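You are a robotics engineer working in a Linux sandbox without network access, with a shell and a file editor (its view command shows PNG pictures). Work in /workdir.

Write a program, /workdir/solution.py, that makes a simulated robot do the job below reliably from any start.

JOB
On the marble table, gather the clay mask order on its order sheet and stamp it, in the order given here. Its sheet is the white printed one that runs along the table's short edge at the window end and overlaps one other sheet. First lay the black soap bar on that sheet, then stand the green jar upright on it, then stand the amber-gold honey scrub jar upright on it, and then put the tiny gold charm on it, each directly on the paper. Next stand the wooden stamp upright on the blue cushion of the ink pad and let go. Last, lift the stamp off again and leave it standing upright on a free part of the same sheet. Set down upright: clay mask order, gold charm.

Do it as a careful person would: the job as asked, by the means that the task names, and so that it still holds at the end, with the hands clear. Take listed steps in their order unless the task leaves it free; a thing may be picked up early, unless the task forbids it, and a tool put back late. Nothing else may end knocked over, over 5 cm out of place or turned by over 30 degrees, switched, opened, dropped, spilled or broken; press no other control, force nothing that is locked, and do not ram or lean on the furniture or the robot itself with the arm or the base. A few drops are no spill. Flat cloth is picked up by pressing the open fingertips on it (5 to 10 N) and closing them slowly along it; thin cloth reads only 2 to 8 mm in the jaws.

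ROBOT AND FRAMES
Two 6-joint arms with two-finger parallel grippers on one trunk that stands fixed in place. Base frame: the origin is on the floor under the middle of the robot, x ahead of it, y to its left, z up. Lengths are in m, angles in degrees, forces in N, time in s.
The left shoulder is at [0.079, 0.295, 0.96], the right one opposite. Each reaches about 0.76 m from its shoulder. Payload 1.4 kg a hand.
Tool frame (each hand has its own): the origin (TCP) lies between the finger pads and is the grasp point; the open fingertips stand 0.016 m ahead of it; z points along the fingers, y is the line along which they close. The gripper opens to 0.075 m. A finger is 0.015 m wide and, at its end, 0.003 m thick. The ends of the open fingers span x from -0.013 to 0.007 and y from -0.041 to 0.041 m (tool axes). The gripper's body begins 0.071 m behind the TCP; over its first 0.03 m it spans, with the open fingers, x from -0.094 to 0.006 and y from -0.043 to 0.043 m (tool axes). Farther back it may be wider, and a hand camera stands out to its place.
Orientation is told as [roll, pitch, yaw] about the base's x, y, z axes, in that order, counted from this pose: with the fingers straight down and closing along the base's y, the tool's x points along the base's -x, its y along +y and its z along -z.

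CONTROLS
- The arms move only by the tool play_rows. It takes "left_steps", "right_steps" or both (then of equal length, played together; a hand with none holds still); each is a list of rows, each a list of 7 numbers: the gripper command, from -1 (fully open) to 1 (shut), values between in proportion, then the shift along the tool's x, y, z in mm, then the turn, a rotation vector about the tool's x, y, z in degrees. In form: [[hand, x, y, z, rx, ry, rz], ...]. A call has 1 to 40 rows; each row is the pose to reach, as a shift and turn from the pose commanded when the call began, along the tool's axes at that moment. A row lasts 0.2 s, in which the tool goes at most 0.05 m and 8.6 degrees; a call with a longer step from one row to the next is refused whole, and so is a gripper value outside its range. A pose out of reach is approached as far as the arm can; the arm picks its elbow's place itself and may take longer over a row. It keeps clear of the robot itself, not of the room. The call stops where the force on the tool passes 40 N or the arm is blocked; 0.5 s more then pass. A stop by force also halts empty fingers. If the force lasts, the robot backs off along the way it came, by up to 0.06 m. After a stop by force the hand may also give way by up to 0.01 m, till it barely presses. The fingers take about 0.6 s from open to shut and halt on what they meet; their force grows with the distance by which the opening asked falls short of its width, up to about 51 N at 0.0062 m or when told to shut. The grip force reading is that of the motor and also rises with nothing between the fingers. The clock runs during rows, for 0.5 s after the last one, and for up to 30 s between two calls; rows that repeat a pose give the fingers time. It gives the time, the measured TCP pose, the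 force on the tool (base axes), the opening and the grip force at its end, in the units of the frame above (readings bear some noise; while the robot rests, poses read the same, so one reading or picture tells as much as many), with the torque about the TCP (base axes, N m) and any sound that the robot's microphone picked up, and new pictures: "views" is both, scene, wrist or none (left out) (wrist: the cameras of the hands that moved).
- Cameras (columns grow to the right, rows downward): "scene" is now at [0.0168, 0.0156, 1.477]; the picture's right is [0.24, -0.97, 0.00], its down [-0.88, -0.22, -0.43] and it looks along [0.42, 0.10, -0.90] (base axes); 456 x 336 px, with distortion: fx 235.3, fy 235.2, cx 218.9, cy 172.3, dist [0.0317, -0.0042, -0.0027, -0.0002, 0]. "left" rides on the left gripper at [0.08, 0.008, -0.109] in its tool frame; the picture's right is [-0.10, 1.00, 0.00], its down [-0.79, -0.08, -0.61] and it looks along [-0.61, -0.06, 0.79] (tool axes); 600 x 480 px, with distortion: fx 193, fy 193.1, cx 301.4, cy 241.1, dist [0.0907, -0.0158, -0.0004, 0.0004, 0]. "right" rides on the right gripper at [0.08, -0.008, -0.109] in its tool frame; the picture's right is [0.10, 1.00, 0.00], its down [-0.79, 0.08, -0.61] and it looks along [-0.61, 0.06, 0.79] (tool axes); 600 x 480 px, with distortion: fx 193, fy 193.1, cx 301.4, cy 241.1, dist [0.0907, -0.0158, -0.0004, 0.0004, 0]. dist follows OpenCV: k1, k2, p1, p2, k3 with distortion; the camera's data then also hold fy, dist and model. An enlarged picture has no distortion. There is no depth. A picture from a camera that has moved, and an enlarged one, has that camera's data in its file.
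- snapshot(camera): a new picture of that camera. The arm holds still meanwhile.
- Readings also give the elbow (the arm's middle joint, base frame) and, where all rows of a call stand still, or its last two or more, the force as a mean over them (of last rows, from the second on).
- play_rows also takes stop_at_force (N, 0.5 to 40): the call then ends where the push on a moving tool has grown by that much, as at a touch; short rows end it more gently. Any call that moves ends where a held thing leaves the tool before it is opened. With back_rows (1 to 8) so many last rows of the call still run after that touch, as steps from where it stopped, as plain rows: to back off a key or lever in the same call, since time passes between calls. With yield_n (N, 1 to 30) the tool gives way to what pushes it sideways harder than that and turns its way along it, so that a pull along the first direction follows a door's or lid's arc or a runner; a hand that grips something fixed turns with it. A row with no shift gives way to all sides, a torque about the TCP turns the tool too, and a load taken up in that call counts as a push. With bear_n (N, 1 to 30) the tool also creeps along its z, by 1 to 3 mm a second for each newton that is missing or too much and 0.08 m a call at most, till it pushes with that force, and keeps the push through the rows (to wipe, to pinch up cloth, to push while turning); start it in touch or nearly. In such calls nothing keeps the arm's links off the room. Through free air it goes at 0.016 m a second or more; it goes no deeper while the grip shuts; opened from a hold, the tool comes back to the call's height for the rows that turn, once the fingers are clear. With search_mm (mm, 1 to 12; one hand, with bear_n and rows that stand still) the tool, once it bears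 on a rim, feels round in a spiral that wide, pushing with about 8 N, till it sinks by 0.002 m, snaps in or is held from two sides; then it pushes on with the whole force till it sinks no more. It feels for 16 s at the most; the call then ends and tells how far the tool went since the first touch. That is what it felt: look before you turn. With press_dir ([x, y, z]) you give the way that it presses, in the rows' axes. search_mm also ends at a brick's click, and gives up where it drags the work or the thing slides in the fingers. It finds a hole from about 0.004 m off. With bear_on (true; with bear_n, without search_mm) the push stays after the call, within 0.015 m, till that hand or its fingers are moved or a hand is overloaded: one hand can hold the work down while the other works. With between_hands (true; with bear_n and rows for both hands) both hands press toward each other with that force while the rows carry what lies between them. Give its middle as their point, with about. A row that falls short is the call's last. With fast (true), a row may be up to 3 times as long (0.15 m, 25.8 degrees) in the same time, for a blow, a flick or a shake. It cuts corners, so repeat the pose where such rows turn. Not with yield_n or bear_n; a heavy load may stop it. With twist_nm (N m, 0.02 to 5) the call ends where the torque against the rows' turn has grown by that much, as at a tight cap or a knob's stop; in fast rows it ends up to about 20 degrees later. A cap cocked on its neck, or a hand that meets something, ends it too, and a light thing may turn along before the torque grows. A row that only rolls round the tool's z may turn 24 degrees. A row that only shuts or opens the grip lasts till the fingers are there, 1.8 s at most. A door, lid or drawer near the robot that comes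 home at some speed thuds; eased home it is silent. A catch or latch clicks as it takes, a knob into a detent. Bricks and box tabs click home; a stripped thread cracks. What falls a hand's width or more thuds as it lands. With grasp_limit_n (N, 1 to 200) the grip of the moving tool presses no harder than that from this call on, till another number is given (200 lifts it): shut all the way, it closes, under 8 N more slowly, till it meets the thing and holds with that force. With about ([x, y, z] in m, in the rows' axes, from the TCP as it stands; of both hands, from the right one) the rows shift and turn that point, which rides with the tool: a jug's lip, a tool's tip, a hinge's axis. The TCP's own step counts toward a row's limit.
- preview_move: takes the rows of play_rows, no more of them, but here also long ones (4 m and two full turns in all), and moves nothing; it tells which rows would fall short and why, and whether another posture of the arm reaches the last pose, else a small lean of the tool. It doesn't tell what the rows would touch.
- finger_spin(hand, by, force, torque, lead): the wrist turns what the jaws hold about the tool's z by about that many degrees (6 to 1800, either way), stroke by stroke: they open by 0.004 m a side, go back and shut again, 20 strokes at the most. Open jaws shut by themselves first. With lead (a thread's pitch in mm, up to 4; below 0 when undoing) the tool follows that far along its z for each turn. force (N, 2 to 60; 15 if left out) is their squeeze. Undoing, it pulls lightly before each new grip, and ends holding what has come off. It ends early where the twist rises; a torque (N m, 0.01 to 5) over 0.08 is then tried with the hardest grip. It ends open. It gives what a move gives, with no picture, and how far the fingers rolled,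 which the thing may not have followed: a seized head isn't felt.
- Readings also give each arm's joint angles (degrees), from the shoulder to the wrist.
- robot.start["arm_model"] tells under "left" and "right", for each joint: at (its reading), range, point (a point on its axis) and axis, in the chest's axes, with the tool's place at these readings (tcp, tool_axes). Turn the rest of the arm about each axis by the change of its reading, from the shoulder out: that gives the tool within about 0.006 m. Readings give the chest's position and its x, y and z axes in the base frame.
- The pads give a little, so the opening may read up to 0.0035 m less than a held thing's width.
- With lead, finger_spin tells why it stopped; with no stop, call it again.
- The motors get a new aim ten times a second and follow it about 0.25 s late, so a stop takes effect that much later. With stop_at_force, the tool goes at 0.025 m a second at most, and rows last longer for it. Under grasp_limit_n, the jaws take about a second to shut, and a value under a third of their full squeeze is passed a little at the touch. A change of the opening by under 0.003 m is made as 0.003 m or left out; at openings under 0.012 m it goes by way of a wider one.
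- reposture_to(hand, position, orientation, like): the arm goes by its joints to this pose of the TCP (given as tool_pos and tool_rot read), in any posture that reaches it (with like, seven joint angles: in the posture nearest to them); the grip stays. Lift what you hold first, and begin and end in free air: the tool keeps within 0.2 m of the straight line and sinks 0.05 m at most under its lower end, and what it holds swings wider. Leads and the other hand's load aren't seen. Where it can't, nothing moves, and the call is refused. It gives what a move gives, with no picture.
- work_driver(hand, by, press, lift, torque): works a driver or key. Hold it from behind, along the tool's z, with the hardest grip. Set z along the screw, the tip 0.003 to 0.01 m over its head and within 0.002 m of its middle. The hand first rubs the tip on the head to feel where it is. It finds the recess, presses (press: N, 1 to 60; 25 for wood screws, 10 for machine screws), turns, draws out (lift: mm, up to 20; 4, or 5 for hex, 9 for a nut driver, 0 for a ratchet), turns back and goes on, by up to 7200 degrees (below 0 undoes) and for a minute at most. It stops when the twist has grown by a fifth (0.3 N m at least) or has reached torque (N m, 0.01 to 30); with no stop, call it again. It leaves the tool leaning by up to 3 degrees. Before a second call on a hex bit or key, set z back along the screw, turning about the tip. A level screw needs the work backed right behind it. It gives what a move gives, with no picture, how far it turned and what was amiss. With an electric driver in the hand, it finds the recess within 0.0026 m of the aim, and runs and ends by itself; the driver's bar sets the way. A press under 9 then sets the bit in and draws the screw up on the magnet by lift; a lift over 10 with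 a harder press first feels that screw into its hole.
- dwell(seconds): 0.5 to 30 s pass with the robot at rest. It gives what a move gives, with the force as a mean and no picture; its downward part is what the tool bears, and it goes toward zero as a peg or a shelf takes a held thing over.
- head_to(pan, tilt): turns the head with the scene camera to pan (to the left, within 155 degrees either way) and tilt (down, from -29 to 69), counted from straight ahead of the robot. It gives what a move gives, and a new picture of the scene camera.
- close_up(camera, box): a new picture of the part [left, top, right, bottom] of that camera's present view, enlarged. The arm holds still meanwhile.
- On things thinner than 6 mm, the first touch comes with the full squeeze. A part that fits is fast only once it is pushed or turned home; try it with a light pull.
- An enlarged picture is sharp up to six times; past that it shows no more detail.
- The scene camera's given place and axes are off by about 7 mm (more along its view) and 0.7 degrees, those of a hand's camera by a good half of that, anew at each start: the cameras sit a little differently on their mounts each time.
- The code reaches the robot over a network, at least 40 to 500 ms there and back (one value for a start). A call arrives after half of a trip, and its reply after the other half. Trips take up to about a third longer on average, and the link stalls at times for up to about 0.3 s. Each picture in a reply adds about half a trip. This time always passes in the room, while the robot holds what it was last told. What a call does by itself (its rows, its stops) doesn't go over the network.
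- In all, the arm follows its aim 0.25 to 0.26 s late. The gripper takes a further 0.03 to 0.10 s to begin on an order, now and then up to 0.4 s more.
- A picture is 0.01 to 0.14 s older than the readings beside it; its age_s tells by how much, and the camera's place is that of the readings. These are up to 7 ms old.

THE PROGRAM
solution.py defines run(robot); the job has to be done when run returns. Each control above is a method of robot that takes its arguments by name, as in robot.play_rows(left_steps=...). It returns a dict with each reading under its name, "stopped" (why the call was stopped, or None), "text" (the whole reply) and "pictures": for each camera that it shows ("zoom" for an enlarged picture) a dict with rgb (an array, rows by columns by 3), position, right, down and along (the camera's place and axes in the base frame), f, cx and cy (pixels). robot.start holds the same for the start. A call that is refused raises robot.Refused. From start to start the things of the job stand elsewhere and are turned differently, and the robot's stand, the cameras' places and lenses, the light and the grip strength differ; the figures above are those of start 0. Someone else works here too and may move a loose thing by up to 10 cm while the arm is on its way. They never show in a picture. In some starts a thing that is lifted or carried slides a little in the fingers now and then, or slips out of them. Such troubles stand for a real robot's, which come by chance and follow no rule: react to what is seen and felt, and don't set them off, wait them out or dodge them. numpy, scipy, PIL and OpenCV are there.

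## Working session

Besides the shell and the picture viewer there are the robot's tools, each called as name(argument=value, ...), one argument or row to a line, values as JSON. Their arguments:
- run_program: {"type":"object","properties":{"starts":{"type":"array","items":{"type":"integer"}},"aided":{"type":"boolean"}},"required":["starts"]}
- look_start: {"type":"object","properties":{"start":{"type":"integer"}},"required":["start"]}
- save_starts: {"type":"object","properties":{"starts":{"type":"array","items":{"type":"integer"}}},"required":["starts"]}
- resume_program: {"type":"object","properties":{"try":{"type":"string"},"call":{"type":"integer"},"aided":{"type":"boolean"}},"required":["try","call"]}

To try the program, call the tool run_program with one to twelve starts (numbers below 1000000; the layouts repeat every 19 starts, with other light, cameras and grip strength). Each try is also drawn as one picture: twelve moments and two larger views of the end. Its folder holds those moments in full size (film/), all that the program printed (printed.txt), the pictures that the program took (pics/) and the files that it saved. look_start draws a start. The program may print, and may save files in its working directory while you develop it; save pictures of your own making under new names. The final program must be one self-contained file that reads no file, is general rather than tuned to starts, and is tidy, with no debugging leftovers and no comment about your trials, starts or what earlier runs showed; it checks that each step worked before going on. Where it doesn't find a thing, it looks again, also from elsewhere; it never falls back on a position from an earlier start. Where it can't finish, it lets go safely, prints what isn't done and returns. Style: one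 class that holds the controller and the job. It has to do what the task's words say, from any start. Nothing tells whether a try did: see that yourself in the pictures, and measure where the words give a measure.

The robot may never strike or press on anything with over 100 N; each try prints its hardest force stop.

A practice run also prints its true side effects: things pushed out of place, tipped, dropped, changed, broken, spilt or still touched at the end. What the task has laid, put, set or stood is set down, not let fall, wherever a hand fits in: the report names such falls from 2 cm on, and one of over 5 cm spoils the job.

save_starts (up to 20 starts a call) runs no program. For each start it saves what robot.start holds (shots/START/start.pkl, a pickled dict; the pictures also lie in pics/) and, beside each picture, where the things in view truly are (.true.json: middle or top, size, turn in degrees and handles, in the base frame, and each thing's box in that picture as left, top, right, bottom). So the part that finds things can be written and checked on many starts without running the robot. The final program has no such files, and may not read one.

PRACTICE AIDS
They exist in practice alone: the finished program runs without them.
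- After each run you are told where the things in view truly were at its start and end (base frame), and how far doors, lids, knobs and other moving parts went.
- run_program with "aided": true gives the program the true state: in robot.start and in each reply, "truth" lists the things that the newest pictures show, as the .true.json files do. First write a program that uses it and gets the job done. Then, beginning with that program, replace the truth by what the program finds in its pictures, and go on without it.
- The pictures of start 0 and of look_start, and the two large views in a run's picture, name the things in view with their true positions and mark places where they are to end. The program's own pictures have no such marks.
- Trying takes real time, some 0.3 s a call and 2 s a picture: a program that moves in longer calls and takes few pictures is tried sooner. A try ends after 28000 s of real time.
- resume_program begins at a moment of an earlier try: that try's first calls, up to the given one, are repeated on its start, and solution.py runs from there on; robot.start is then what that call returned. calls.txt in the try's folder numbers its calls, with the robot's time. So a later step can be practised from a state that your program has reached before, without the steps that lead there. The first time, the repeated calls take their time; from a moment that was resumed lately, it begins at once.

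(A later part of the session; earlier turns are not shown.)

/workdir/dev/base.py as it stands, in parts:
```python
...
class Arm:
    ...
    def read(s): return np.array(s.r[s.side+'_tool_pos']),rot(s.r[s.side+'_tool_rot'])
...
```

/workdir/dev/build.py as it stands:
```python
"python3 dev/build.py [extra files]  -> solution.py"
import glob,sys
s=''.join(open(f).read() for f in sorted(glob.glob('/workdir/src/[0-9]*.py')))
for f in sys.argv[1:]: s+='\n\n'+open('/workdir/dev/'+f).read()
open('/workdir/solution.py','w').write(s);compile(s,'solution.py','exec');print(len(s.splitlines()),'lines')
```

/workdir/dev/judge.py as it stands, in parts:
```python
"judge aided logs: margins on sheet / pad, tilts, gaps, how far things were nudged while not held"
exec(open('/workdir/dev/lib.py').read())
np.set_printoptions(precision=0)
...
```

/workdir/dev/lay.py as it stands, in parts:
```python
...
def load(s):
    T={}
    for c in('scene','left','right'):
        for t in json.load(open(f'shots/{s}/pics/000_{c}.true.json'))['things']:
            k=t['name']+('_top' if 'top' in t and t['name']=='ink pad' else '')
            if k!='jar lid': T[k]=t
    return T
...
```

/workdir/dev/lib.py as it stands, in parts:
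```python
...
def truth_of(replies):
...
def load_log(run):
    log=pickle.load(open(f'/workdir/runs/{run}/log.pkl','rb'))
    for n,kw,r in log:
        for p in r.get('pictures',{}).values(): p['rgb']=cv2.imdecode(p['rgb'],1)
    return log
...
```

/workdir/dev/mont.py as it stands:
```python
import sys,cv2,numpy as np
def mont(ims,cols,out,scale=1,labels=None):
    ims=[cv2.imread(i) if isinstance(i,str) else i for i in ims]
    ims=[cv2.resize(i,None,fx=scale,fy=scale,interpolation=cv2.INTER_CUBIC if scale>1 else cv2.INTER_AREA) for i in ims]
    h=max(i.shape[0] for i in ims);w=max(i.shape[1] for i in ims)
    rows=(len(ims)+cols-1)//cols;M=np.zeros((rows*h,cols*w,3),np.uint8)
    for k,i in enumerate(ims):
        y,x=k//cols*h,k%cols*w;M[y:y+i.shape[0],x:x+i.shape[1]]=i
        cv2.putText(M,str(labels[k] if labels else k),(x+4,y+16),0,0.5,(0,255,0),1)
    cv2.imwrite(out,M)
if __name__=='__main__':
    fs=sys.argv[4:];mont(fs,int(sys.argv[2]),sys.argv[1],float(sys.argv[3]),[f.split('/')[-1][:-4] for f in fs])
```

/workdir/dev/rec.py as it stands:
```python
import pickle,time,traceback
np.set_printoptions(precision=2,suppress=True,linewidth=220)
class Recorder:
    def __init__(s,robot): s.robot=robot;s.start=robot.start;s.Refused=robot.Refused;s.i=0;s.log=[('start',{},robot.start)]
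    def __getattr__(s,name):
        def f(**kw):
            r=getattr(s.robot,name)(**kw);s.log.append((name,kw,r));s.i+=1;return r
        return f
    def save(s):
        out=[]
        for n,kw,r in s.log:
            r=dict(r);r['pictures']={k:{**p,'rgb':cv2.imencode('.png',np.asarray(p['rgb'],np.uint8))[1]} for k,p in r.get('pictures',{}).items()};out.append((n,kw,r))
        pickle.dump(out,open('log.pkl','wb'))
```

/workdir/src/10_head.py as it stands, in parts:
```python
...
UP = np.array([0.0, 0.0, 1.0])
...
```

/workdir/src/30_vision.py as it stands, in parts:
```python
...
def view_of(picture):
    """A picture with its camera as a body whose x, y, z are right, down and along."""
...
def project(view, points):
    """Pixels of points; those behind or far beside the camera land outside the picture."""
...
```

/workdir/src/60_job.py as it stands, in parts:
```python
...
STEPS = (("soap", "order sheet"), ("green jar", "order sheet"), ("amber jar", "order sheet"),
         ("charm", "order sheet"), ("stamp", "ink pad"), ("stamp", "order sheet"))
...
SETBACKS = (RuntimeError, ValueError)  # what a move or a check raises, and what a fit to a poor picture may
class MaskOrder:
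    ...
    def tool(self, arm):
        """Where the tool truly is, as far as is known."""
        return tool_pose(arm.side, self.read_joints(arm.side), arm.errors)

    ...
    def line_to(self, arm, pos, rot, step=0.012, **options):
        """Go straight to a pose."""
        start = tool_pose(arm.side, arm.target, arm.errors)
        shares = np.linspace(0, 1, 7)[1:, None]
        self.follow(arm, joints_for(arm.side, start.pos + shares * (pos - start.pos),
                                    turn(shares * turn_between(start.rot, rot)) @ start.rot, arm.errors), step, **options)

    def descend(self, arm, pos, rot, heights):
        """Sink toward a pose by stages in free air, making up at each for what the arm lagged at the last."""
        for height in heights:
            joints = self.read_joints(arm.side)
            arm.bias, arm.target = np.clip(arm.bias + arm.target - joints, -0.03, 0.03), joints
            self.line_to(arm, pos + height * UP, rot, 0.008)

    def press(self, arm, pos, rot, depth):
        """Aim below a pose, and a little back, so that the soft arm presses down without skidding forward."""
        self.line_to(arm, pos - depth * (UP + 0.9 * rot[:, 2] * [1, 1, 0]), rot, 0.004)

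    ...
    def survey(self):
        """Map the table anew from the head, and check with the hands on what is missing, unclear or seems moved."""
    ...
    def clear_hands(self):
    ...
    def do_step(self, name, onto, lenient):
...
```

View /workdir/runs/045_start63/film.png

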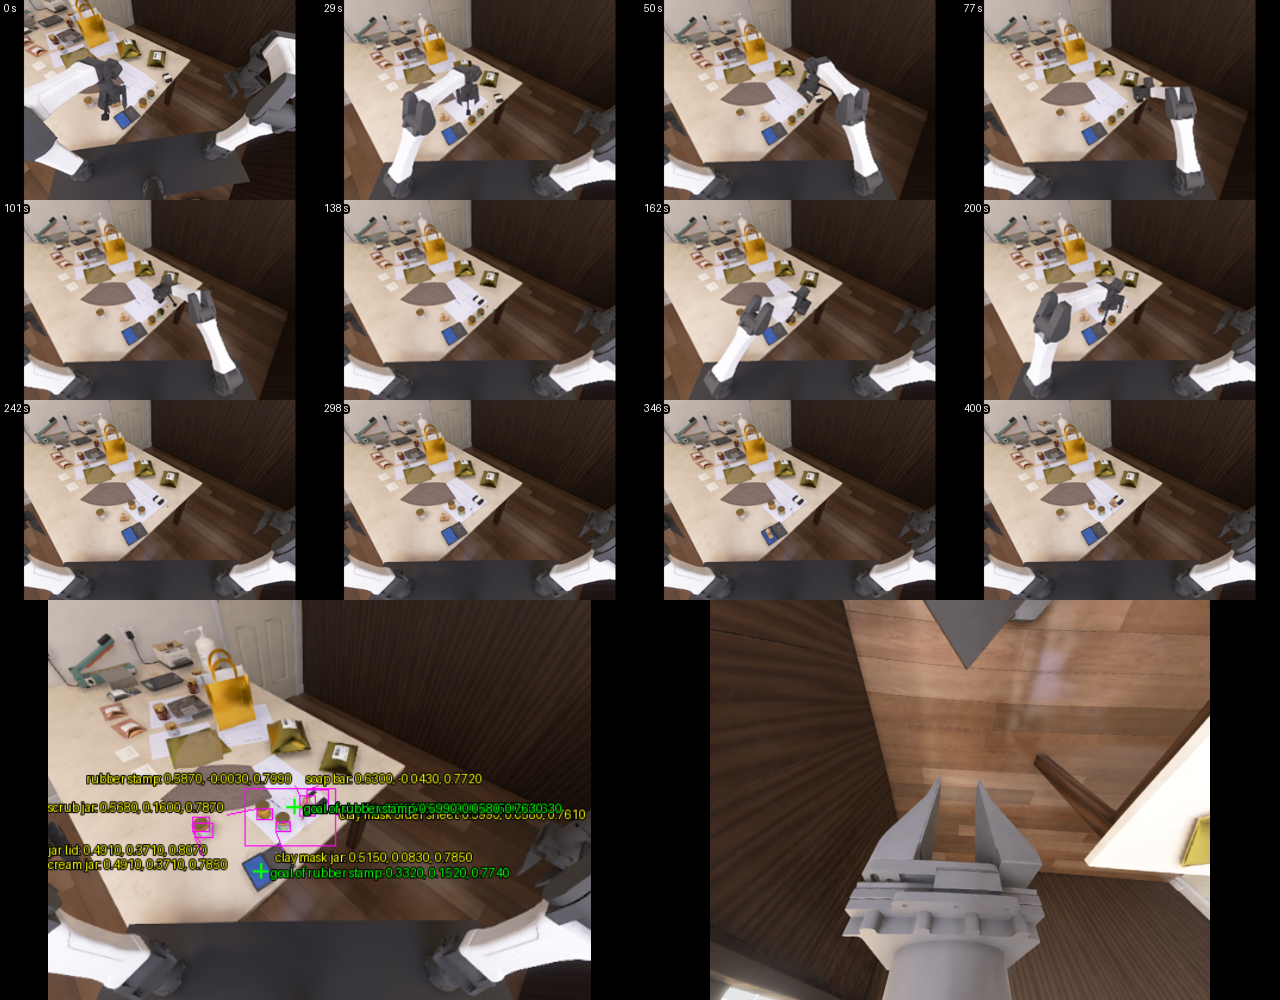

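```bash
cd /workdir; cat > /tmp/crop.py <<'E'
exec(open('/workdir/dev/lib.py').read())
run=sys.argv[1];name=sys.argv[2];idx=[int(a) for a in sys.argv[3:]]
log=load_log(run);T={};ims=[]
for i,(n,kw,r) in enumerate(log):
    T.update(truth_of([r]))
    if i in idx:
        for k,p in r.get('pictures',{}).items():
            v=view_of(p);c=project(v,T[name][0]);h=int(0.07*v.focal[0]/np.linalg.norm(T[name][0]-v.pos))
            im=cv2.getRectSubPix(np.asarray(p['rgb'])[...,::-1].copy(),(2*h,2*h),tuple(map(float,c)))
            im=cv2.resize(im,(400,400),interpolation=cv2.INTER_CUBIC);cv2.putText(im,f'{i}{k}',(5,20),0,0.6,(0,0,255));ims.append(im)
while len(ims)%3: ims.append(0*ims[0])
cv2.imwrite('/workdir/v/crop.png',np.vstack([np.hstack(ims[i:i+3]) for i in range(0,len(ims),3)]))
E
cp /tmp/crop.py dev/crop.py; sed -n '130,202p' runs/045_start63/calls.txt | cut -c1-70 | grep -n -e snap -e close | head -40; python3 dev/crop.py 045_start63 charm 134 148 174 185 200 199
```

```text
1:130 266.8 s snapshot
5:134 275.4 s snapshot
16:145 298.3 s snapshot
17:146 298.7 s close_up
18:147 299.0 s close_up
19:148 299.4 s close_up
20:149 299.8 s close_up
22:151 309.0 s snapshot
24:153 311.7 s snapshot
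27:156 316.1 s snapshot
31:160 325.2 s snapshot
42:171 345.6 s snapshot
43:172 346.0 s close_up
44:173 346.4 s close_up
45:174 346.8 s close_up
46:175 347.1 s close_up
48:177 356.6 s snapshot
50:179 358.6 s snapshot
53:182 363.1 s snapshot
57:186 373.5 s snapshot
68:197 397.8 s snapshot
69:198 398.2 s close_up
70:199 398.5 s close_up
71:200 398.9 s close_up
72:201 399.3 s close_up
```

View /workdir/v/crop.png

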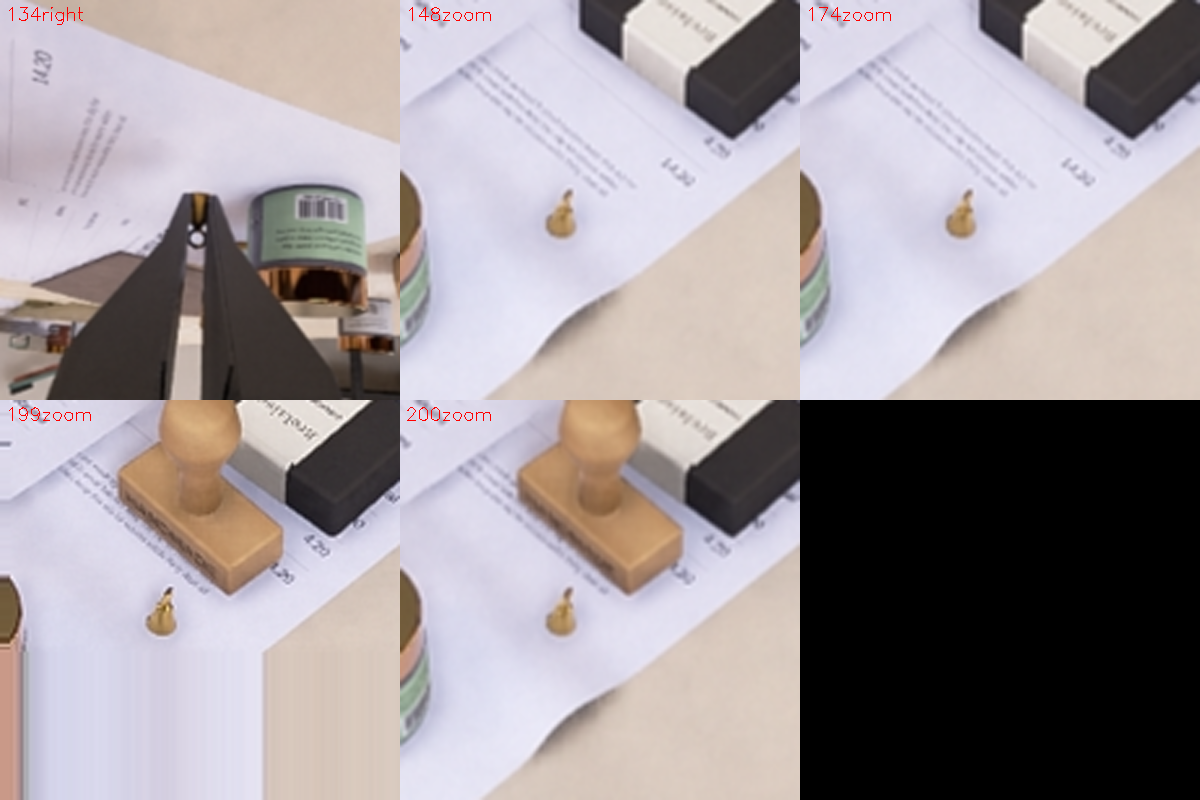

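```bash
cd /workdir; cat > dev/cropat.py <<'E'
exec(open('/workdir/dev/lib.py').read())
run=sys.argv[1];P=np.array([float(sys.argv[2]),float(sys.argv[3]),0.76]);R=float(sys.argv[4]);idx=[int(a) for a in sys.argv[5:]]
log=load_log(run);ims=[]
for i,(n,kw,r) in enumerate(log):
    if i in idx:
        for k,p in r.get('pictures',{}).items():
            v=view_of(p);c=project(v,P);h=int(R*v.focal[0]/np.linalg.norm(P-v.pos))
            im=cv2.getRectSubPix(np.asarray(p['rgb'])[...,::-1].copy(),(2*h,2*h),tuple(map(float,c)))
            im=cv2.resize(im,(400,400),interpolation=cv2.INTER_CUBIC);cv2.putText(im,f'{i}{k}',(5,20),0,0.6,(0,0,255));ims.append(im)
while len(ims)%3: ims.append(0*ims[0])
cv2.imwrite('/workdir/v/crop.png',np.vstack([np.hstack(ims[i:i+3]) for i in range(0,len(ims),3)]))
E
python3 dev/cropat.py 045_start63 0.54 0.01 0.1 67 93 120 125 130 148; cat > dev/sheet.py <<'E'
exec(open('/workdir/dev/lib.py').read())
log=pickle.load(open(f'/workdir/runs/{sys.argv[1]}/log.pkl','rb'));last=None
for i,(n,kw,r) in enumerate(log):
    for t in r.get('truth',[]):
        if t['name']=='clay mask order sheet':
            v=np.r_[np.array(t['own_corners'])[:,:2].ravel(),t['centre']]*1000
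            if last is None or np.abs(v-last).max()>0.9: print(i,n,v.round().astype(int).tolist(),{k:x for k,x in t.items() if k in('size',)});last=v
E
python3 dev/sheet.py 045_start63; python3 dev/sheet.py 045_start66
```

```text
0 start [571, 236, 420, 90, 626, -123, 777, 22, 599, 56, 760] {}
53 play_rows [571, 236, 420, 90, 626, -124, 777, 22, 599, 56, 760] {}
55 play_rows [572, 235, 420, 90, 625, -125, 777, 20, 599, 55, 760] {}
138 play_rows [572, 238, 422, 91, 628, -121, 779, 25, 600, 58, 761] {}
140 play_rows [572, 238, 422, 91, 628, -121, 779, 25, 600, 59, 761] {}
141 play_rows [572, 238, 422, 91, 628, -121, 779, 25, 600, 58, 760] {}
142 play_rows [572, 238, 422, 91, 623, -121, 776, 22, 598, 58, 761] {}
143 play_rows [572, 238, 421, 91, 624, -121, 777, 22, 599, 58, 761] {}
188 play_rows [572, 238, 421, 92, 624, -121, 777, 22, 599, 58, 761] {}
190 play_rows [572, 238, 421, 92, 623, -121, 777, 22, 599, 58, 761] {}
191 play_rows [572, 238, 421, 92, 624, -121, 777, 22, 599, 58, 761] {}
0 start [536, 271, 385, 126, 591, -88, 742, 58, 563, 92, 760] {}
42 play_rows [536, 271, 385, 125, 591, -88, 742, 58, 564, 92, 760] {}
43 play_rows [535, 272, 385, 125, 594, -87, 743, 61, 564, 93, 760] {}
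45 play_rows [535, 272, 385, 125, 593, -87, 743, 60, 564, 93, 760] {}
46 dwell [535, 272, 385, 125, 594, -87, 743, 61, 564, 93, 760] {}
181 play_rows [553, 282, 391, 147, 582, -81, 743, 54, 567, 100, 760] {}
182 play_rows [567, 289, 397, 166, 571, -75, 741, 48, 569, 107, 760] {}
184 play_rows [567, 289, 397, 165, 571, -75, 741, 48, 569, 107, 760] {}
```

View /workdir/v/crop.png

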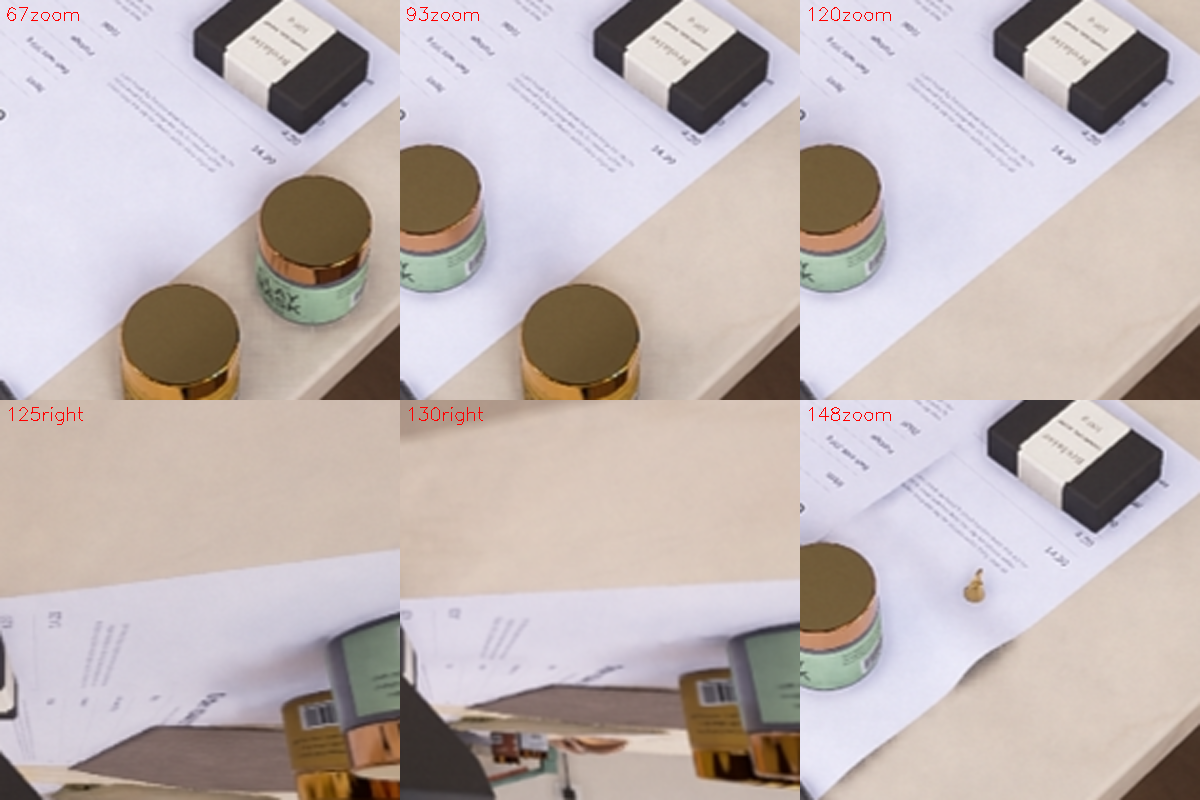

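```bash
cd /workdir; cat > dev/exp.py <<'E'
RANDOM=[False];_transfers=transfers
def transfers(thing,*a,**k):
    ways=_transfers(thing,*a,**k)
    if RANDOM[0] and len(ways.cost):
        ways.cost=ways.cost+np.random.uniform(0,2.5,5000)[ways.spot]-3*np.linalg.norm(ways.place-thing.pos,axis=1)
    return ways
TN={'soap':'soap bar','green jar':'clay mask jar','amber jar':'scrub jar','charm':'small gold charm','stamp':'rubber stamp','sheet':'clay mask order sheet'}
TRIALS=[(n,m) for _ in range(3) for m in 'ABC' for n in ('stamp','charm')]
class Exp(MaskOrder):
    T={};mode='A';rec=None
    def call(s,c,**k):
        r=super().call(c,**k)
        for t in r.get('truth',[]): s.T[t['name']]=t
        return r
    def mark(s,tag,arm,pos):
        if s.rec is not None:
            t=s.T[TN[s.rec['name']]];s.rec['marks'].append((tag,round(1000*(s.tool(arm).pos-pos)[2],1),t['centre'],t['tilt'],s.T[TN['sheet']]['own_corners']))
    def touch_down(s,arm,pos,rot):
        if not arm.held or s.rec is None: return super().touch_down(arm,pos,rot)
        s.descend(arm,pos,rot,[0.016,0.008]);s.mark('pre',arm,pos)
        s.line_to(arm,pos+(0.001 if s.mode=='C' else 0)*UP,rot,0.004);s.mark('at',arm,pos)
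        if s.mode=='A':
            for depth in (0.007,0.012,0.018):
                s.press(arm,pos,rot,depth);s.mark('press',arm,pos)
                if s.tool(arm).pos[2]>pos[2]-depth+0.004: break
        if s.mode=='B':
            s.press(arm,pos,rot,0.002+max(s.tool(arm).pos[2]-pos[2],0));s.mark('press',arm,pos)
    def work(s):
        super().work();RANDOM[0]=True;s.out=[]
        for name,s.mode in TRIALS:
            s.rec=dict(name=name,mode=s.mode,marks=[],before=dict(s.T))
            s.done=[st for st in STEPS if st!=(name,'order sheet')]
            try: s.do_step(name,'order sheet',False)
            except SETBACKS as e: s.rec['err']=str(e)
            s.clear_hands();s.survey();s.rec['after']=dict(s.T);s.out.append(s.rec);s.rec=None
            import pickle;pickle.dump(s.out,open('exp.pkl','wb'))
        s.done=list(STEPS)
def run(robot): Exp(robot).run()
E
cat > dev/expsum.py <<'E'
import pickle,glob,sys,numpy as np,collections
TN={'soap':'soap bar','green jar':'clay mask jar','amber jar':'scrub jar','charm':'small gold charm','stamp':'rubber stamp','sheet':'clay mask order sheet'}
G=collections.defaultdict(list)
for pat in sys.argv[1:]:
  for f in sorted(glob.glob(f'/workdir/runs/{pat}*/exp.pkl')):
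    for k,r in enumerate(pickle.load(open(f,'rb'))):
        if 'err' in r or not r['marks']: print(f[14:-8],k,r['name'],r.get('err'));continue
        a=r['after'];t=a[TN[r['name']]];m=r['marks']
        sh=1000*np.linalg.norm(np.array(a[TN['sheet']]['own_corners'])-m[0][4],axis=1).max()
        shp=1000*np.linalg.norm(np.array(m[0][4])-r['before'][TN['sheet']]['own_corners'],axis=1).max()
        gap=1000*(m[-1][2][2]-t['centre'][2]);mv=1000*np.linalg.norm((np.array(m[-1][2])-t['centre'])[:2])
        G[r['name'],r['mode']].append((sh,t['tilt'],gap,mv,m[-1][1],shp))
        if sh>8 or t['tilt']>3 or mv>6 or shp>8: print(f[14:-8],k,r['name'],r['mode'],f"sheet {sh:.0f} (pick {shp:.0f}) tilt {t['tilt']} gap {gap:.0f} moved {mv:.0f} heldtilt {m[-1][3]}",[x[1] for x in m])
for k,v in sorted(G.items()):
    v=np.array(v);print(k,len(v),'sheet mean %.1f >4: %d >8: %d max %.0f | tilt>3: %d | gap'%(v[:,0].mean(),(v[:,0]>4).sum(),(v[:,0]>8).sum(),v[:,0].max(),(v[:,1]>3).sum()),np.percentile(v[:,2],[0,50,90,100]).round(1),'| moved',np.percentile(v[:,3],[50,90,100]).round(1),'| est-gap sd %.1f mean %.1f'%((v[:,4]-v[:,2]).std(),(v[:,4]-v[:,2]).mean()))
E
python3 dev/build.py exp.py
```

```text
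1475 lines
```

run_program(
  starts=[68,69,70,71,72,73],
  aided=true,
)

```text
start 68: the program ran to its end; ended at 1299 s after 666 calls; force stops 0; side effects: none; picture: runs/046_start68/film.png
truly, at the start (base frame, m): soap bar middle [0.536, -0.241, 0.772], turned 91.0 degrees; clay mask order sheet middle [0.663, 0.016, 0.76], its own corners [[0.771, 0.163, 0.76], [0.561, 0.167, 0.76], [0.555, -0.13, 0.76], [0.765, -0.134, 0.76]], 100% lying open; clay mask jar middle [0.51, 0.01, 0.784], turned 180.0 degrees; scrub jar middle [0.51, 0.1, 0.786], turned 180.0 degrees; small gold charm middle [0.538, -0.113, 0.769], turned 99.0 degrees; rubber stamp middle [0.661, 0.266, 0.798], turned -63.0 degrees; ink pad top [0.502, 0.305, 0.774], turned -76.0 degrees; jar lid middle [0.51, 0.1, 0.809], turned 180.0 degrees; jar lid middle [0.51, 0.01, 0.805], turned 180.0 degrees; ink pad middle [0.537, 0.314, 0.768], turned -76.0 degrees
truly, at the end (base frame, m): soap bar middle [0.632, -0.068, 0.773], turned 67.0 degrees; clay mask order sheet middle [0.681, 0.016, 0.762], its own corners [[0.781, 0.168, 0.76], [0.571, 0.16, 0.764], [0.58, -0.134, 0.762], [0.79, -0.129, 0.76]], 100% lying open; clay mask jar middle [0.623, 0.112, 0.785], turned -137.0 degrees; scrub jar middle [0.705, 0.115, 0.787], turned -170.0 degrees; small gold charm middle [0.595, -0.012, 0.769], turned -14.0 degrees; rubber stamp middle [0.636, 0.039, 0.799], turned -79.0 degrees; ink pad top [0.502, 0.305, 0.774], turned -76.0 degrees; ink pad middle [0.537, 0.314, 0.768], turned -76.0 degrees

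start 69: the program ran to its end; ended at 1285 s after 664 calls; force stops 0; side effects: none; picture: runs/046_start69/film.png
truly, at the start (base frame, m): soap bar middle [0.712, -0.252, 0.772], turned 60.0 degrees; clay mask order sheet middle [0.599, 0.056, 0.76], its own corners [[0.571, 0.236, 0.76], [0.42, 0.09, 0.76], [0.626, -0.123, 0.76], [0.777, 0.022, 0.76]], 100% lying open; clay mask jar middle [0.495, -0.057, 0.784], turned -135.0 degrees; scrub jar middle [0.431, 0.007, 0.786], turned -135.0 degrees; rubber stamp middle [0.448, 0.255, 0.798], turned -92.0 degrees; ink pad top [0.349, 0.146, 0.774], turned -135.0 degrees; ink pad middle [0.374, 0.12, 0.768], turned -135.0 degrees; jar lid middle [0.431, 0.007, 0.809], turned -135.0 degrees; jar lid middle [0.495, -0.057, 0.805], turned -135.0 degrees; jar lid middle [0.491, 0.371, 0.807], turned -120.0 degrees; cream jar middle [0.491, 0.371, 0.785], turned -120.0 degrees
truly, at the end (base frame, m): soap bar middle [0.642, -0.053, 0.772], turned 50.0 degrees; clay mask order sheet middle [0.602, 0.044, 0.76], its own corners [[0.564, 0.222, 0.76], [0.422, 0.068, 0.76], [0.64, -0.133, 0.76], [0.782, 0.021, 0.76]], 100% lying open; clay mask jar middle [0.574, 0.007, 0.785], turned -133.0 degrees; scrub jar middle [0.57, 0.145, 0.787], turned -116.0 degrees; small gold charm middle [0.496, 0.111, 0.77], turned 115.0 degrees; rubber stamp middle [0.506, 0.062, 0.799], turned -156.0 degrees; ink pad top [0.349, 0.138, 0.774], turned -142.0 degrees; jar lid middle [0.491, 0.371, 0.807], turned -120.0 degrees; cream jar middle [0.491, 0.371, 0.785], turned -120.0 degrees

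start 70: the program ran to its end; ended at 1290 s after 699 calls; force stops 0; side effects: none; picture: runs/046_start70/film.png
truly, at the start (base frame, m): soap bar middle [0.638, -0.256, 0.772], turned -93.0 degrees; clay mask order sheet middle [0.563, 0.021, 0.76], its own corners [[0.536, 0.201, 0.76], [0.385, 0.055, 0.76], [0.591, -0.159, 0.76], [0.742, -0.013, 0.76]], 100% lying open; clay mask jar middle [0.46, -0.092, 0.784], turned -135.0 degrees; scrub jar middle [0.396, -0.028, 0.786], turned -135.0 degrees; small gold charm middle [0.542, -0.151, 0.769], turned 60.0 degrees; rubber stamp middle [0.432, 0.158, 0.798], turned -120.0 degrees; ink pad top [0.32, 0.086, 0.774], turned 50.0 degrees; ink pad middle [0.292, 0.109, 0.768], turned 50.0 degrees; jar lid middle [0.396, -0.028, 0.809], turned -135.0 degrees; jar lid middle [0.46, -0.092, 0.805], turned -135.0 degrees; jar lid middle [0.456, 0.336, 0.807], turned -120.0 degrees; cream jar middle [0.456, 0.336, 0.785], turned -120.0 degrees; bath salts order sheet middle [0.715, 0.09, 0.76], its own corners [[0.681, -0.089, 0.76], [0.894, 0.117, 0.76], [0.749, 0.268, 0.76], [0.535, 0.062, 0.76]], 100% lying open
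truly, at the end (base frame, m): soap bar middle [0.587, -0.074, 0.772], turned -120.0 degrees; clay mask order sheet middle [0.539, 0.009, 0.76], its own corners [[0.478, 0.181, 0.76], [0.357, 0.009, 0.76], [0.6, -0.162, 0.76], [0.721, 0.01, 0.76]], 100% lying open; clay mask jar middle [0.526, -0.035, 0.785], turned -126.0 degrees; scrub jar middle [0.476, 0.094, 0.787], turned -104.0 degrees; small gold charm middle [0.415, 0.035, 0.77], turned 77.0 degrees; rubber stamp middle [0.473, 0.018, 0.799], turned -86.0 degrees; ink pad top [0.319, 0.086, 0.774], turned 50.0 degrees; jar lid middle [0.456, 0.336, 0.807], turned -120.0 degrees; cream jar middle [0.456, 0.336, 0.785], turned -120.0 degrees

start 71: the program ran to its end; ended at 1280 s after 675 calls; force stops 1, the hardest at 40 N; side effects: gold charm tipped; picture: runs/046_start71/film.png
truly, at the start (base frame, m): soap bar middle [0.69, -0.313, 0.772], turned 134.0 degrees; clay mask order sheet middle [0.599, -0.014, 0.76], its own corners [[0.571, 0.165, 0.76], [0.42, 0.02, 0.76], [0.626, -0.194, 0.76], [0.777, -0.048, 0.76]], 100% lying open; clay mask jar middle [0.495, -0.127, 0.784], turned -135.0 degrees; scrub jar middle [0.431, -0.064, 0.786], turned -135.0 degrees; rubber stamp middle [0.416, 0.25, 0.798], turned 125.0 degrees; ink pad top [0.244, 0.153, 0.774], turned -105.0 degrees; ink pad middle [0.279, 0.144, 0.768], turned -105.0 degrees; jar lid middle [0.431, -0.064, 0.809], turned -135.0 degrees; jar lid middle [0.491, 0.301, 0.807], turned -120.0 degrees; cream jar middle [0.491, 0.301, 0.785], turned -120.0 degrees; jar lid middle [0.495, -0.127, 0.805], turned -135.0 degrees
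truly, at the end (base frame, m): soap bar middle [0.614, -0.099, 0.772], turned 142.0 degrees; clay mask order sheet middle [0.593, -0.007, 0.762], its own corners [[0.583, 0.175, 0.764], [0.437, 0.037, 0.798], [0.602, -0.188, 0.76], [0.767, -0.058, 0.76]], 100% lying open; clay mask jar middle [0.561, -0.04, 0.785], turned -117.0 degrees; scrub jar middle [0.573, 0.098, 0.787], turned -126.0 degrees; small gold charm middle [0.498, 0.026, 0.763], turned -144.0 degrees; rubber stamp middle [0.503, 0.058, 0.8], turned 35.0 degrees; ink pad top [0.244, 0.153, 0.774], turned -105.0 degrees; jar lid middle [0.491, 0.301, 0.807], turned -120.0 degrees; cream jar middle [0.491, 0.301, 0.785], turned -120.0 degrees; ink pad middle [0.279, 0.144, 0.768], turned -105.0 degrees

start 72: the program ran to its end; ended at 973 s after 500 calls; force stops 0; side effects: gold charm tipped; picture: runs/046_start72/film.png
truly, at the start (base frame, m): soap bar middle [0.692, -0.232, 0.772], turned -114.0 degrees; clay mask order sheet middle [0.634, 0.021, 0.76], its own corners [[0.607, 0.201, 0.76], [0.455, 0.055, 0.76], [0.662, -0.159, 0.76], [0.813, -0.013, 0.76]], 100% lying open; clay mask jar middle [0.53, -0.092, 0.784], turned -135.0 degrees; scrub jar middle [0.467, -0.028, 0.786], turned -135.0 degrees; small gold charm middle [0.614, -0.201, 0.769], turned 81.0 degrees; rubber stamp middle [0.448, 0.248, 0.798], turned -1.0 degrees; ink pad top [0.343, 0.102, 0.774], turned -9.0 degrees; ink pad middle [0.349, 0.138, 0.768], turned -9.0 degrees; jar lid middle [0.467, -0.028, 0.809], turned -135.0 degrees; jar lid middle [0.53, -0.092, 0.805], turned -135.0 degrees; jar lid middle [0.527, 0.336, 0.807], turned -120.0 degrees; cream jar middle [0.527, 0.336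, 0.785], turned -120.0 degrees
truly, at the end (base frame, m): soap bar middle [0.657, -0.073, 0.772], turned -133.0 degrees; clay mask order sheet middle [0.634, 0.021, 0.76], its own corners [[0.606, 0.2, 0.76], [0.455, 0.054, 0.76], [0.663, -0.159, 0.76], [0.813, -0.012, 0.76]], 100% lying open; clay mask jar middle [0.594, -0.003, 0.785], turned -124.0 degrees; scrub jar middle [0.604, 0.123, 0.787], turned -118.0 degrees; small gold charm middle [0.513, 0.029, 0.763], turned -95.0 degrees; rubber stamp middle [0.548, 0.072, 0.799], turned 48.0 degrees; ink pad top [0.343, 0.102, 0.774], turned -9.0 degrees; jar lid middle [0.527, 0.336, 0.807], turned -120.0 degrees; cream jar middle [0.527, 0.336, 0.785], turned -120.0 degrees

start 73: the program ran to its end; ended at 1198 s after 677 calls; force stops 0; side effects: gold charm tipped; picture: runs/046_start73/film.png
truly, at the start (base frame, m): soap bar middle [0.66, -0.23, 0.772], turned -27.0 degrees; clay mask order sheet middle [0.599, 0.056, 0.76], its own corners [[0.571, 0.236, 0.76], [0.42, 0.09, 0.76], [0.626, -0.123, 0.76], [0.777, 0.022, 0.76]], 100% lying open; clay mask jar middle [0.495, -0.056, 0.784], turned -135.0 degrees; scrub jar middle [0.431, 0.007, 0.786], turned -135.0 degrees; rubber stamp middle [0.438, 0.149, 0.798], turned -132.0 degrees; ink pad top [0.343, 0.278, 0.774], turned -177.0 degrees; jar lid middle [0.431, 0.007, 0.809], turned -135.0 degrees; ink pad middle [0.345, 0.242, 0.768], turned -177.0 degrees; jar lid middle [0.495, -0.056, 0.805], turned -135.0 degrees; jar lid middle [0.491, 0.371, 0.807], turned -120.0 degrees; cream jar middle [0.491, 0.371, 0.785], turned -120.0 degrees
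truly, at the end (base frame, m): soap bar middle [0.597, -0.023, 0.772], turned 43.0 degrees; clay mask order sheet middle [0.592, 0.06, 0.762], its own corners [[0.591, 0.238, 0.774], [0.435, 0.106, 0.764], [0.589, -0.12, 0.76], [0.762, -0.001, 0.76]], 99% lying open; clay mask jar middle [0.547, 0.047, 0.785], turned -122.0 degrees; scrub jar middle [0.592, 0.173, 0.787], turned -130.0 degrees; small gold charm middle [0.494, 0.094, 0.765], turned 30.0 degrees; rubber stamp middle [0.547, 0.154, 0.801], turned 135.0 degrees; ink pad top [0.343, 0.278, 0.774], turned -177.0 degrees; jar lid middle [0.491, 0.371, 0.807], turned -120.0 degrees; ink pad middle [0.345, 0.242, 0.768], turned -177.0 degrees; cream jar middle [0.491, 0.371, 0.785], turned -120.0 degrees
Setback: the order sheet is not where it was.
```

```bash
cd /workdir; python3 dev/expsum.py 046
```

```text
046_start68 3 charm B sheet 4 (pick 9) tilt 0 gap 0 moved 2 heldtilt 1 [np.float64(4.7), np.float64(0.3), np.float64(0.2)]
046_start68 9 charm B sheet 0 (pick 9) tilt 0 gap 0 moved 2 heldtilt 2 [np.float64(6.1), np.float64(0.2), np.float64(0.5)]
046_start68 17 charm the fingers shut to 1 mm on the charm
046_start69 9 charm the left arm didn't get there: stopped in row 4 (left hand): the held thing left the tool; the commanded pose is now the measured one
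046_start69 13 charm the fingers shut to 0 mm on the charm
046_start70 4 stamp the order sheet is not where it was
046_start70 6 stamp A sheet 22 (pick 0) tilt 0 gap 0 moved 3 heldtilt 1 [np.float64(6.3), np.float64(1.3), np.float64(-2.1)]
046_start70 8 stamp B sheet 4 (pick 9) tilt 0 gap 0 moved 1 heldtilt 2 [np.float64(10.5), np.float64(2.4), np.float64(-1.3)]
046_start70 11 charm C sheet 8 (pick 4) tilt 0 gap 0 moved 7 heldtilt 1 [np.float64(7.2), np.float64(-0.5)]
046_start70 12 stamp A sheet 18 (pick 0) tilt 0 gap 0 moved 5 heldtilt 1 [np.float64(9.2), np.float64(2.0), np.float64(-2.9)]
046_start71 0 stamp the order sheet is not where it was
046_start71 1 charm A sheet 8 (pick 5) tilt 0 gap 0 moved 6 heldtilt 1 [np.float64(7.7), np.float64(0.1), np.float64(-0.9)]
046_start71 3 charm the right arm didn't get there: stopped in row 2 (right hand): the force on the tool passed its limit at 40 N (the readings are from after the stop); the commanded pose is now the measured one
046_start71 5 charm the order sheet is not where it was
046_start71 6 stamp the order sheet is not where it was
046_start71 7 charm the order sheet is not where it was
046_start71 8 stamp the stamp is not where it was
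046_start71 9 charm the charm is not where it was
046_start71 10 stamp C sheet 3 (pick 21) tilt 5 gap 2 moved 6 heldtilt 2 [np.float64(8.7), np.float64(2.8)]
046_start71 11 charm the order sheet is not where it was
046_start71 12 stamp the order sheet is not where it was
046_start71 13 charm the order sheet is not where it was
046_start71 14 stamp the order sheet is not where it was
046_start71 15 charm the order sheet is not where it was
046_start71 16 stamp the order sheet is not where it was
046_start71 17 charm there is no way to bring the charm to the order sheet
046_start72 1 charm the right arm didn't get there: stopped in row 4 (right hand): the held thing left the tool; the commanded pose is now the measured one
046_start72 3 charm there is no way to bring the charm to the order sheet
046_start72 5 charm there is no way to bring the charm to the order sheet
046_start72 7 charm there is no way to bring the charm to the order sheet
046_start72 8 stamp B sheet 0 (pick 0) tilt 0 gap 0 moved 6 heldtilt 3 [np.float64(4.1), np.float64(-1.5), np.float64(-0.6)]
046_start72 9 charm there is no way to bring the charm to the order sheet
046_start72 11 charm there is no way to bring the charm to the order sheet
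046_start72 12 stamp A sheet 1 (pick 0) tilt 0 gap 0 moved 7 heldtilt 2 [np.float64(3.6), np.float64(-1.1), np.float64(-1.9)]
046_start72 13 charm the charm is not where it was
046_start72 14 stamp the stamp is not where it was
046_start72 15 charm B sheet 0 (pick 0) tilt 104 gap 1 moved 0 heldtilt 107 [np.float64(10.0), np.float64(0.1), np.float64(-0.2)]
046_start72 17 charm the charm is not where it was
046_start73 0 stamp the order sheet is not where it was
046_start73 3 charm the order sheet is not where it was
046_start73 4 stamp the order sheet is not where it was
046_start73 5 charm the stamp is not where it was
046_start73 6 stamp the order sheet is not where it was
046_start73 7 charm the charm is not where it was
046_start73 8 stamp the order sheet is not where it was
046_start73 9 charm the order sheet is not where it was
046_start73 10 stamp the order sheet is not where it was
046_start73 11 charm the order sheet is not where it was
046_start73 13 charm the order sheet is not where it was
046_start73 14 stamp the order sheet is not where it was
046_start73 15 charm the fingers shut to 2 mm on the charm
046_start73 16 stamp the stamp is not where it was
046_start73 17 charm the charm is not where it was
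('charm', 'A') 10 sheet mean 1.8 >4: 2 >8: 1 max 8 | tilt>3: 0 | gap [-1. -1.  0.  0.] | moved [0.5 2.6 6. ] | est-gap sd 1.1 mean 0.3
('charm', 'B') 9 sheet mean 1.0 >4: 1 >8: 0 max 4 | tilt>3: 1 | gap [-1.  0.  1.  1.] | moved [1.4 2.  2.2] | est-gap sd 1.0 mean -0.2
('charm', 'C') 8 sheet mean 2.3 >4: 2 >8: 1 max 8 | tilt>3: 0 | gap [0.  0.  2.3 3. ] | moved [1.2 6.2 7.2] | est-gap sd 0.6 mean -0.0
('stamp', 'A') 13 sheet mean 3.6 >4: 2 >8: 2 max 22 | tilt>3: 0 | gap [0. 0. 1. 1.] | moved [2.2 5.3 7.3] | est-gap sd 1.2 mean -0.5
('stamp', 'B') 13 sheet mean 0.8 >4: 2 >8: 0 max 4 | tilt>3: 0 | gap [0. 0. 1. 1.] | moved [2.2 4.9 6.4] | est-gap sd 0.9 mean -0.6
('stamp', 'C') 13 sheet mean 0.4 >4: 0 >8: 0 max 3 | tilt>3: 1 | gap [0. 2. 4. 4.] | moved [1.4 4.2 5.7] | est-gap sd 0.7 mean -0.8
```

```bash
cd /workdir; cat > /tmp/a.py <<'E'
import pickle,numpy as np
for s,ks in ((71,range(0,6)),(73,range(0,5)),(72,range(0,3)),(70,range(3,6)),(69,(9,10,13,14)),(68,(16,17))):
    o=pickle.load(open(f'/workdir/runs/046_start{s}/exp.pkl','rb'))
    for k in ks:
        r=o[k];b=r['before'];a=r['after']
        f=lambda b:(np.array(b['clay mask order sheet']['own_corners'])*1000).round().astype(int).tolist()
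        g=lambda b,n:([round(1000*x) for x in b[n]['centre']],b[n]['tilt'])
        print(s,k,r['name'],r['mode'],(r.get('err')or'')[:20],f(b),'ch',g(b,'small gold charm'),'st',g(b,'rubber stamp'))
E
python3 /tmp/a.py; cat runs/046_start73/printed.txt
```

```text
71 0 stamp A the order sheet is n [[574, 168, 760], [420, 25, 760], [622, -192, 760], [776, -49, 760]] ch ([511, -14, 770], 0) st ([502, 44, 799], 0)
71 1 charm A  [[552, 161, 760], [412, 4, 760], [633, -194, 760], [773, -37, 760]] ch ([506, -27, 770], 0) st ([509, 46, 799], 0)
71 2 stamp B  [[562, 164, 760], [415, 15, 760], [626, -193, 760], [774, -44, 760]] ch ([470, -6, 770], 0) st ([514, 52, 799], 0)
71 3 charm B the right arm didn't [[562, 164, 760], [415, 15, 760], [626, -193, 760], [774, -44, 760]] ch ([470, -6, 770], 0) st ([515, 38, 799], 0)
71 4 stamp C  [[566, 166, 760], [420, 17, 778], [624, -193, 760], [774, -47, 760]] ch ([474, -1, 771], 20) st ([517, 40, 799], 0)
71 5 charm C the order sheet is n [[566, 166, 760], [420, 17, 778], [624, -193, 760], [774, -47, 760]] ch ([474, -1, 771], 20) st ([513, 38, 799], 0)
73 0 stamp A the order sheet is n [[573, 236, 760], [421, 92, 760], [625, -124, 760], [777, 21, 760]] ch ([500, 61, 770], 0) st ([520, 109, 799], 0)
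73 1 charm A  [[572, 236, 760], [420, 92, 760], [625, -124, 760], [777, 21, 760]] ch ([500, 61, 770], 0) st ([524, 109, 799], 0)
73 2 stamp B  [[578, 239, 760], [422, 98, 760], [621, -123, 760], [777, 18, 760]] ch ([469, 97, 770], 0) st ([526, 113, 799], 0)
73 3 charm B the order sheet is n [[578, 239, 760], [422, 98, 760], [621, -123, 760], [777, 18, 760]] ch ([469, 97, 770], 0) st ([531, 102, 799], 0)
73 4 stamp C the order sheet is n [[584, 240, 760], [424, 104, 761], [617, -122, 760], [777, 14, 760]] ch ([473, 103, 770], 0) st ([531, 104, 799], 0)
72 0 stamp A  [[607, 201, 760], [455, 55, 760], [661, -159, 760], [813, -13, 760]] ch ([546, 18, 770], 0) st ([548, 65, 799], 0)
72 1 charm A the right arm didn't [[607, 201, 760], [455, 55, 760], [661, -159, 760], [813, -13, 760]] ch ([546, 19, 770], 0) st ([563, 55, 799], 0)
72 2 stamp B  [[610, 202, 760], [457, 58, 760], [660, -159, 760], [814, -15, 760]] ch ([561, 36, 763], 103) st ([565, 56, 799], 0)
70 3 charm B  [[507, 192, 760], [368, 34, 760], [591, -162, 760], [730, -4, 760]] ch ([428, 53, 770], 0) st ([497, 29, 799], 0)
70 4 stamp C the order sheet is n [[511, 193, 760], [369, 37, 760], [589, -163, 760], [730, -7, 760]] ch ([418, 45, 770], 0) st ([498, 30, 799], 0)
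70 5 charm C  [[508, 192, 760], [368, 35, 760], [590, -163, 760], [730, -6, 760]] ch ([417, 43, 770], 0) st ([499, 29, 799], 0)
69 9 charm B the left arm didn't  [[567, 230, 760], [420, 80, 760], [632, -128, 760], [779, 22, 760]] ch ([517, 131, 770], 0) st ([518, 84, 799], 0)
69 10 stamp C  [[569, 229, 760], [421, 80, 760], [632, -129, 760], [780, 20, 760]] ch ([528, 115, 770], 0) st ([519, 84, 799], 0)
69 13 charm A the fingers shut to  [[563, 227, 760], [419, 74, 760], [635, -130, 760], [779, 23, 760]] ch ([509, 114, 770], 0) st ([507, 71, 799], 0)
69 14 stamp B  [[558, 224, 760], [418, 68, 760], [639, -131, 760], [779, 25, 760]] ch ([519, 96, 770], 0) st ([506, 67, 799], 0)
68 16 stamp C  [[782, 168, 760], [572, 163, 760], [579, -134, 760], [788, -129, 760]] ch ([597, -9, 770], 0) st ([631, 28, 799], 0)
68 17 charm C the fingers shut to  [[782, 168, 760], [572, 163, 760], [579, -134, 760], [788, -129, 760]] ch ([597, -9, 770], 0) st ([635, 41, 799], 0)
Setback: the order sheet is not where it was.
```

```bash
cd /workdir; python3 dev/build.py rec.py dbg.py
```

```text
1476 lines
```

run_program(
  starts=[73],
  aided=true,
)

```text
start 73: the program ran to its end; ended at 557 s after 336 calls; force stops 0; side effects: none; picture: runs/047_start73/film.png
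truly, at the start (base frame, m): soap bar middle [0.66, -0.23, 0.772], turned -27.0 degrees; clay mask order sheet middle [0.599, 0.056, 0.76], its own corners [[0.571, 0.236, 0.76], [0.42, 0.09, 0.76], [0.626, -0.123, 0.76], [0.777, 0.022, 0.76]], 100% lying open; clay mask jar middle [0.495, -0.056, 0.784], turned -135.0 degrees; scrub jar middle [0.431, 0.007, 0.786], turned -135.0 degrees; rubber stamp middle [0.438, 0.149, 0.798], turned -132.0 degrees; ink pad top [0.343, 0.278, 0.774], turned -177.0 degrees; jar lid middle [0.431, 0.007, 0.809], turned -135.0 degrees; ink pad middle [0.345, 0.242, 0.768], turned -177.0 degrees; jar lid middle [0.495, -0.056, 0.805], turned -135.0 degrees; jar lid middle [0.491, 0.371, 0.807], turned -120.0 degrees; cream jar middle [0.491, 0.371, 0.785], turned -120.0 degrees
truly, at the end (base frame, m): soap bar middle [0.622, -0.035, 0.772], turned 46.0 degrees; clay mask order sheet middle [0.599, 0.057, 0.76], its own corners [[0.572, 0.237, 0.76], [0.42, 0.092, 0.76], [0.626, -0.123, 0.76], [0.777, 0.022, 0.76]], 100% lying open; clay mask jar middle [0.575, 0.011, 0.785], turned -124.0 degrees; scrub jar middle [0.566, 0.162, 0.787], turned -144.0 degrees; small gold charm middle [0.506, 0.05, 0.77], turned 62.0 degrees; rubber stamp middle [0.348, 0.284, 0.812], turned -171.0 degrees; ink pad top [0.343, 0.278, 0.774], turned -177.0 degrees; jar lid middle [0.491, 0.371, 0.807], turned -120.0 degrees; ink pad middle [0.345, 0.242, 0.768], turned -177.0 degrees; cream jar middle [0.491, 0.371, 0.785], turned -120.0 degrees
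Setback: the right arm didn't get there: stopped in row 6 (right hand): the held thing left the tool; the commanded pose is now the measured one.
Setback: the order sheet is not where it was.
Setback: the order sheet is not where it was.
Setback: the order sheet is not where it was.
Setback: the order sheet is not where it was.
Setback: the order sheet is not where it was.
Not done: the stamp onto the order sheet.
```

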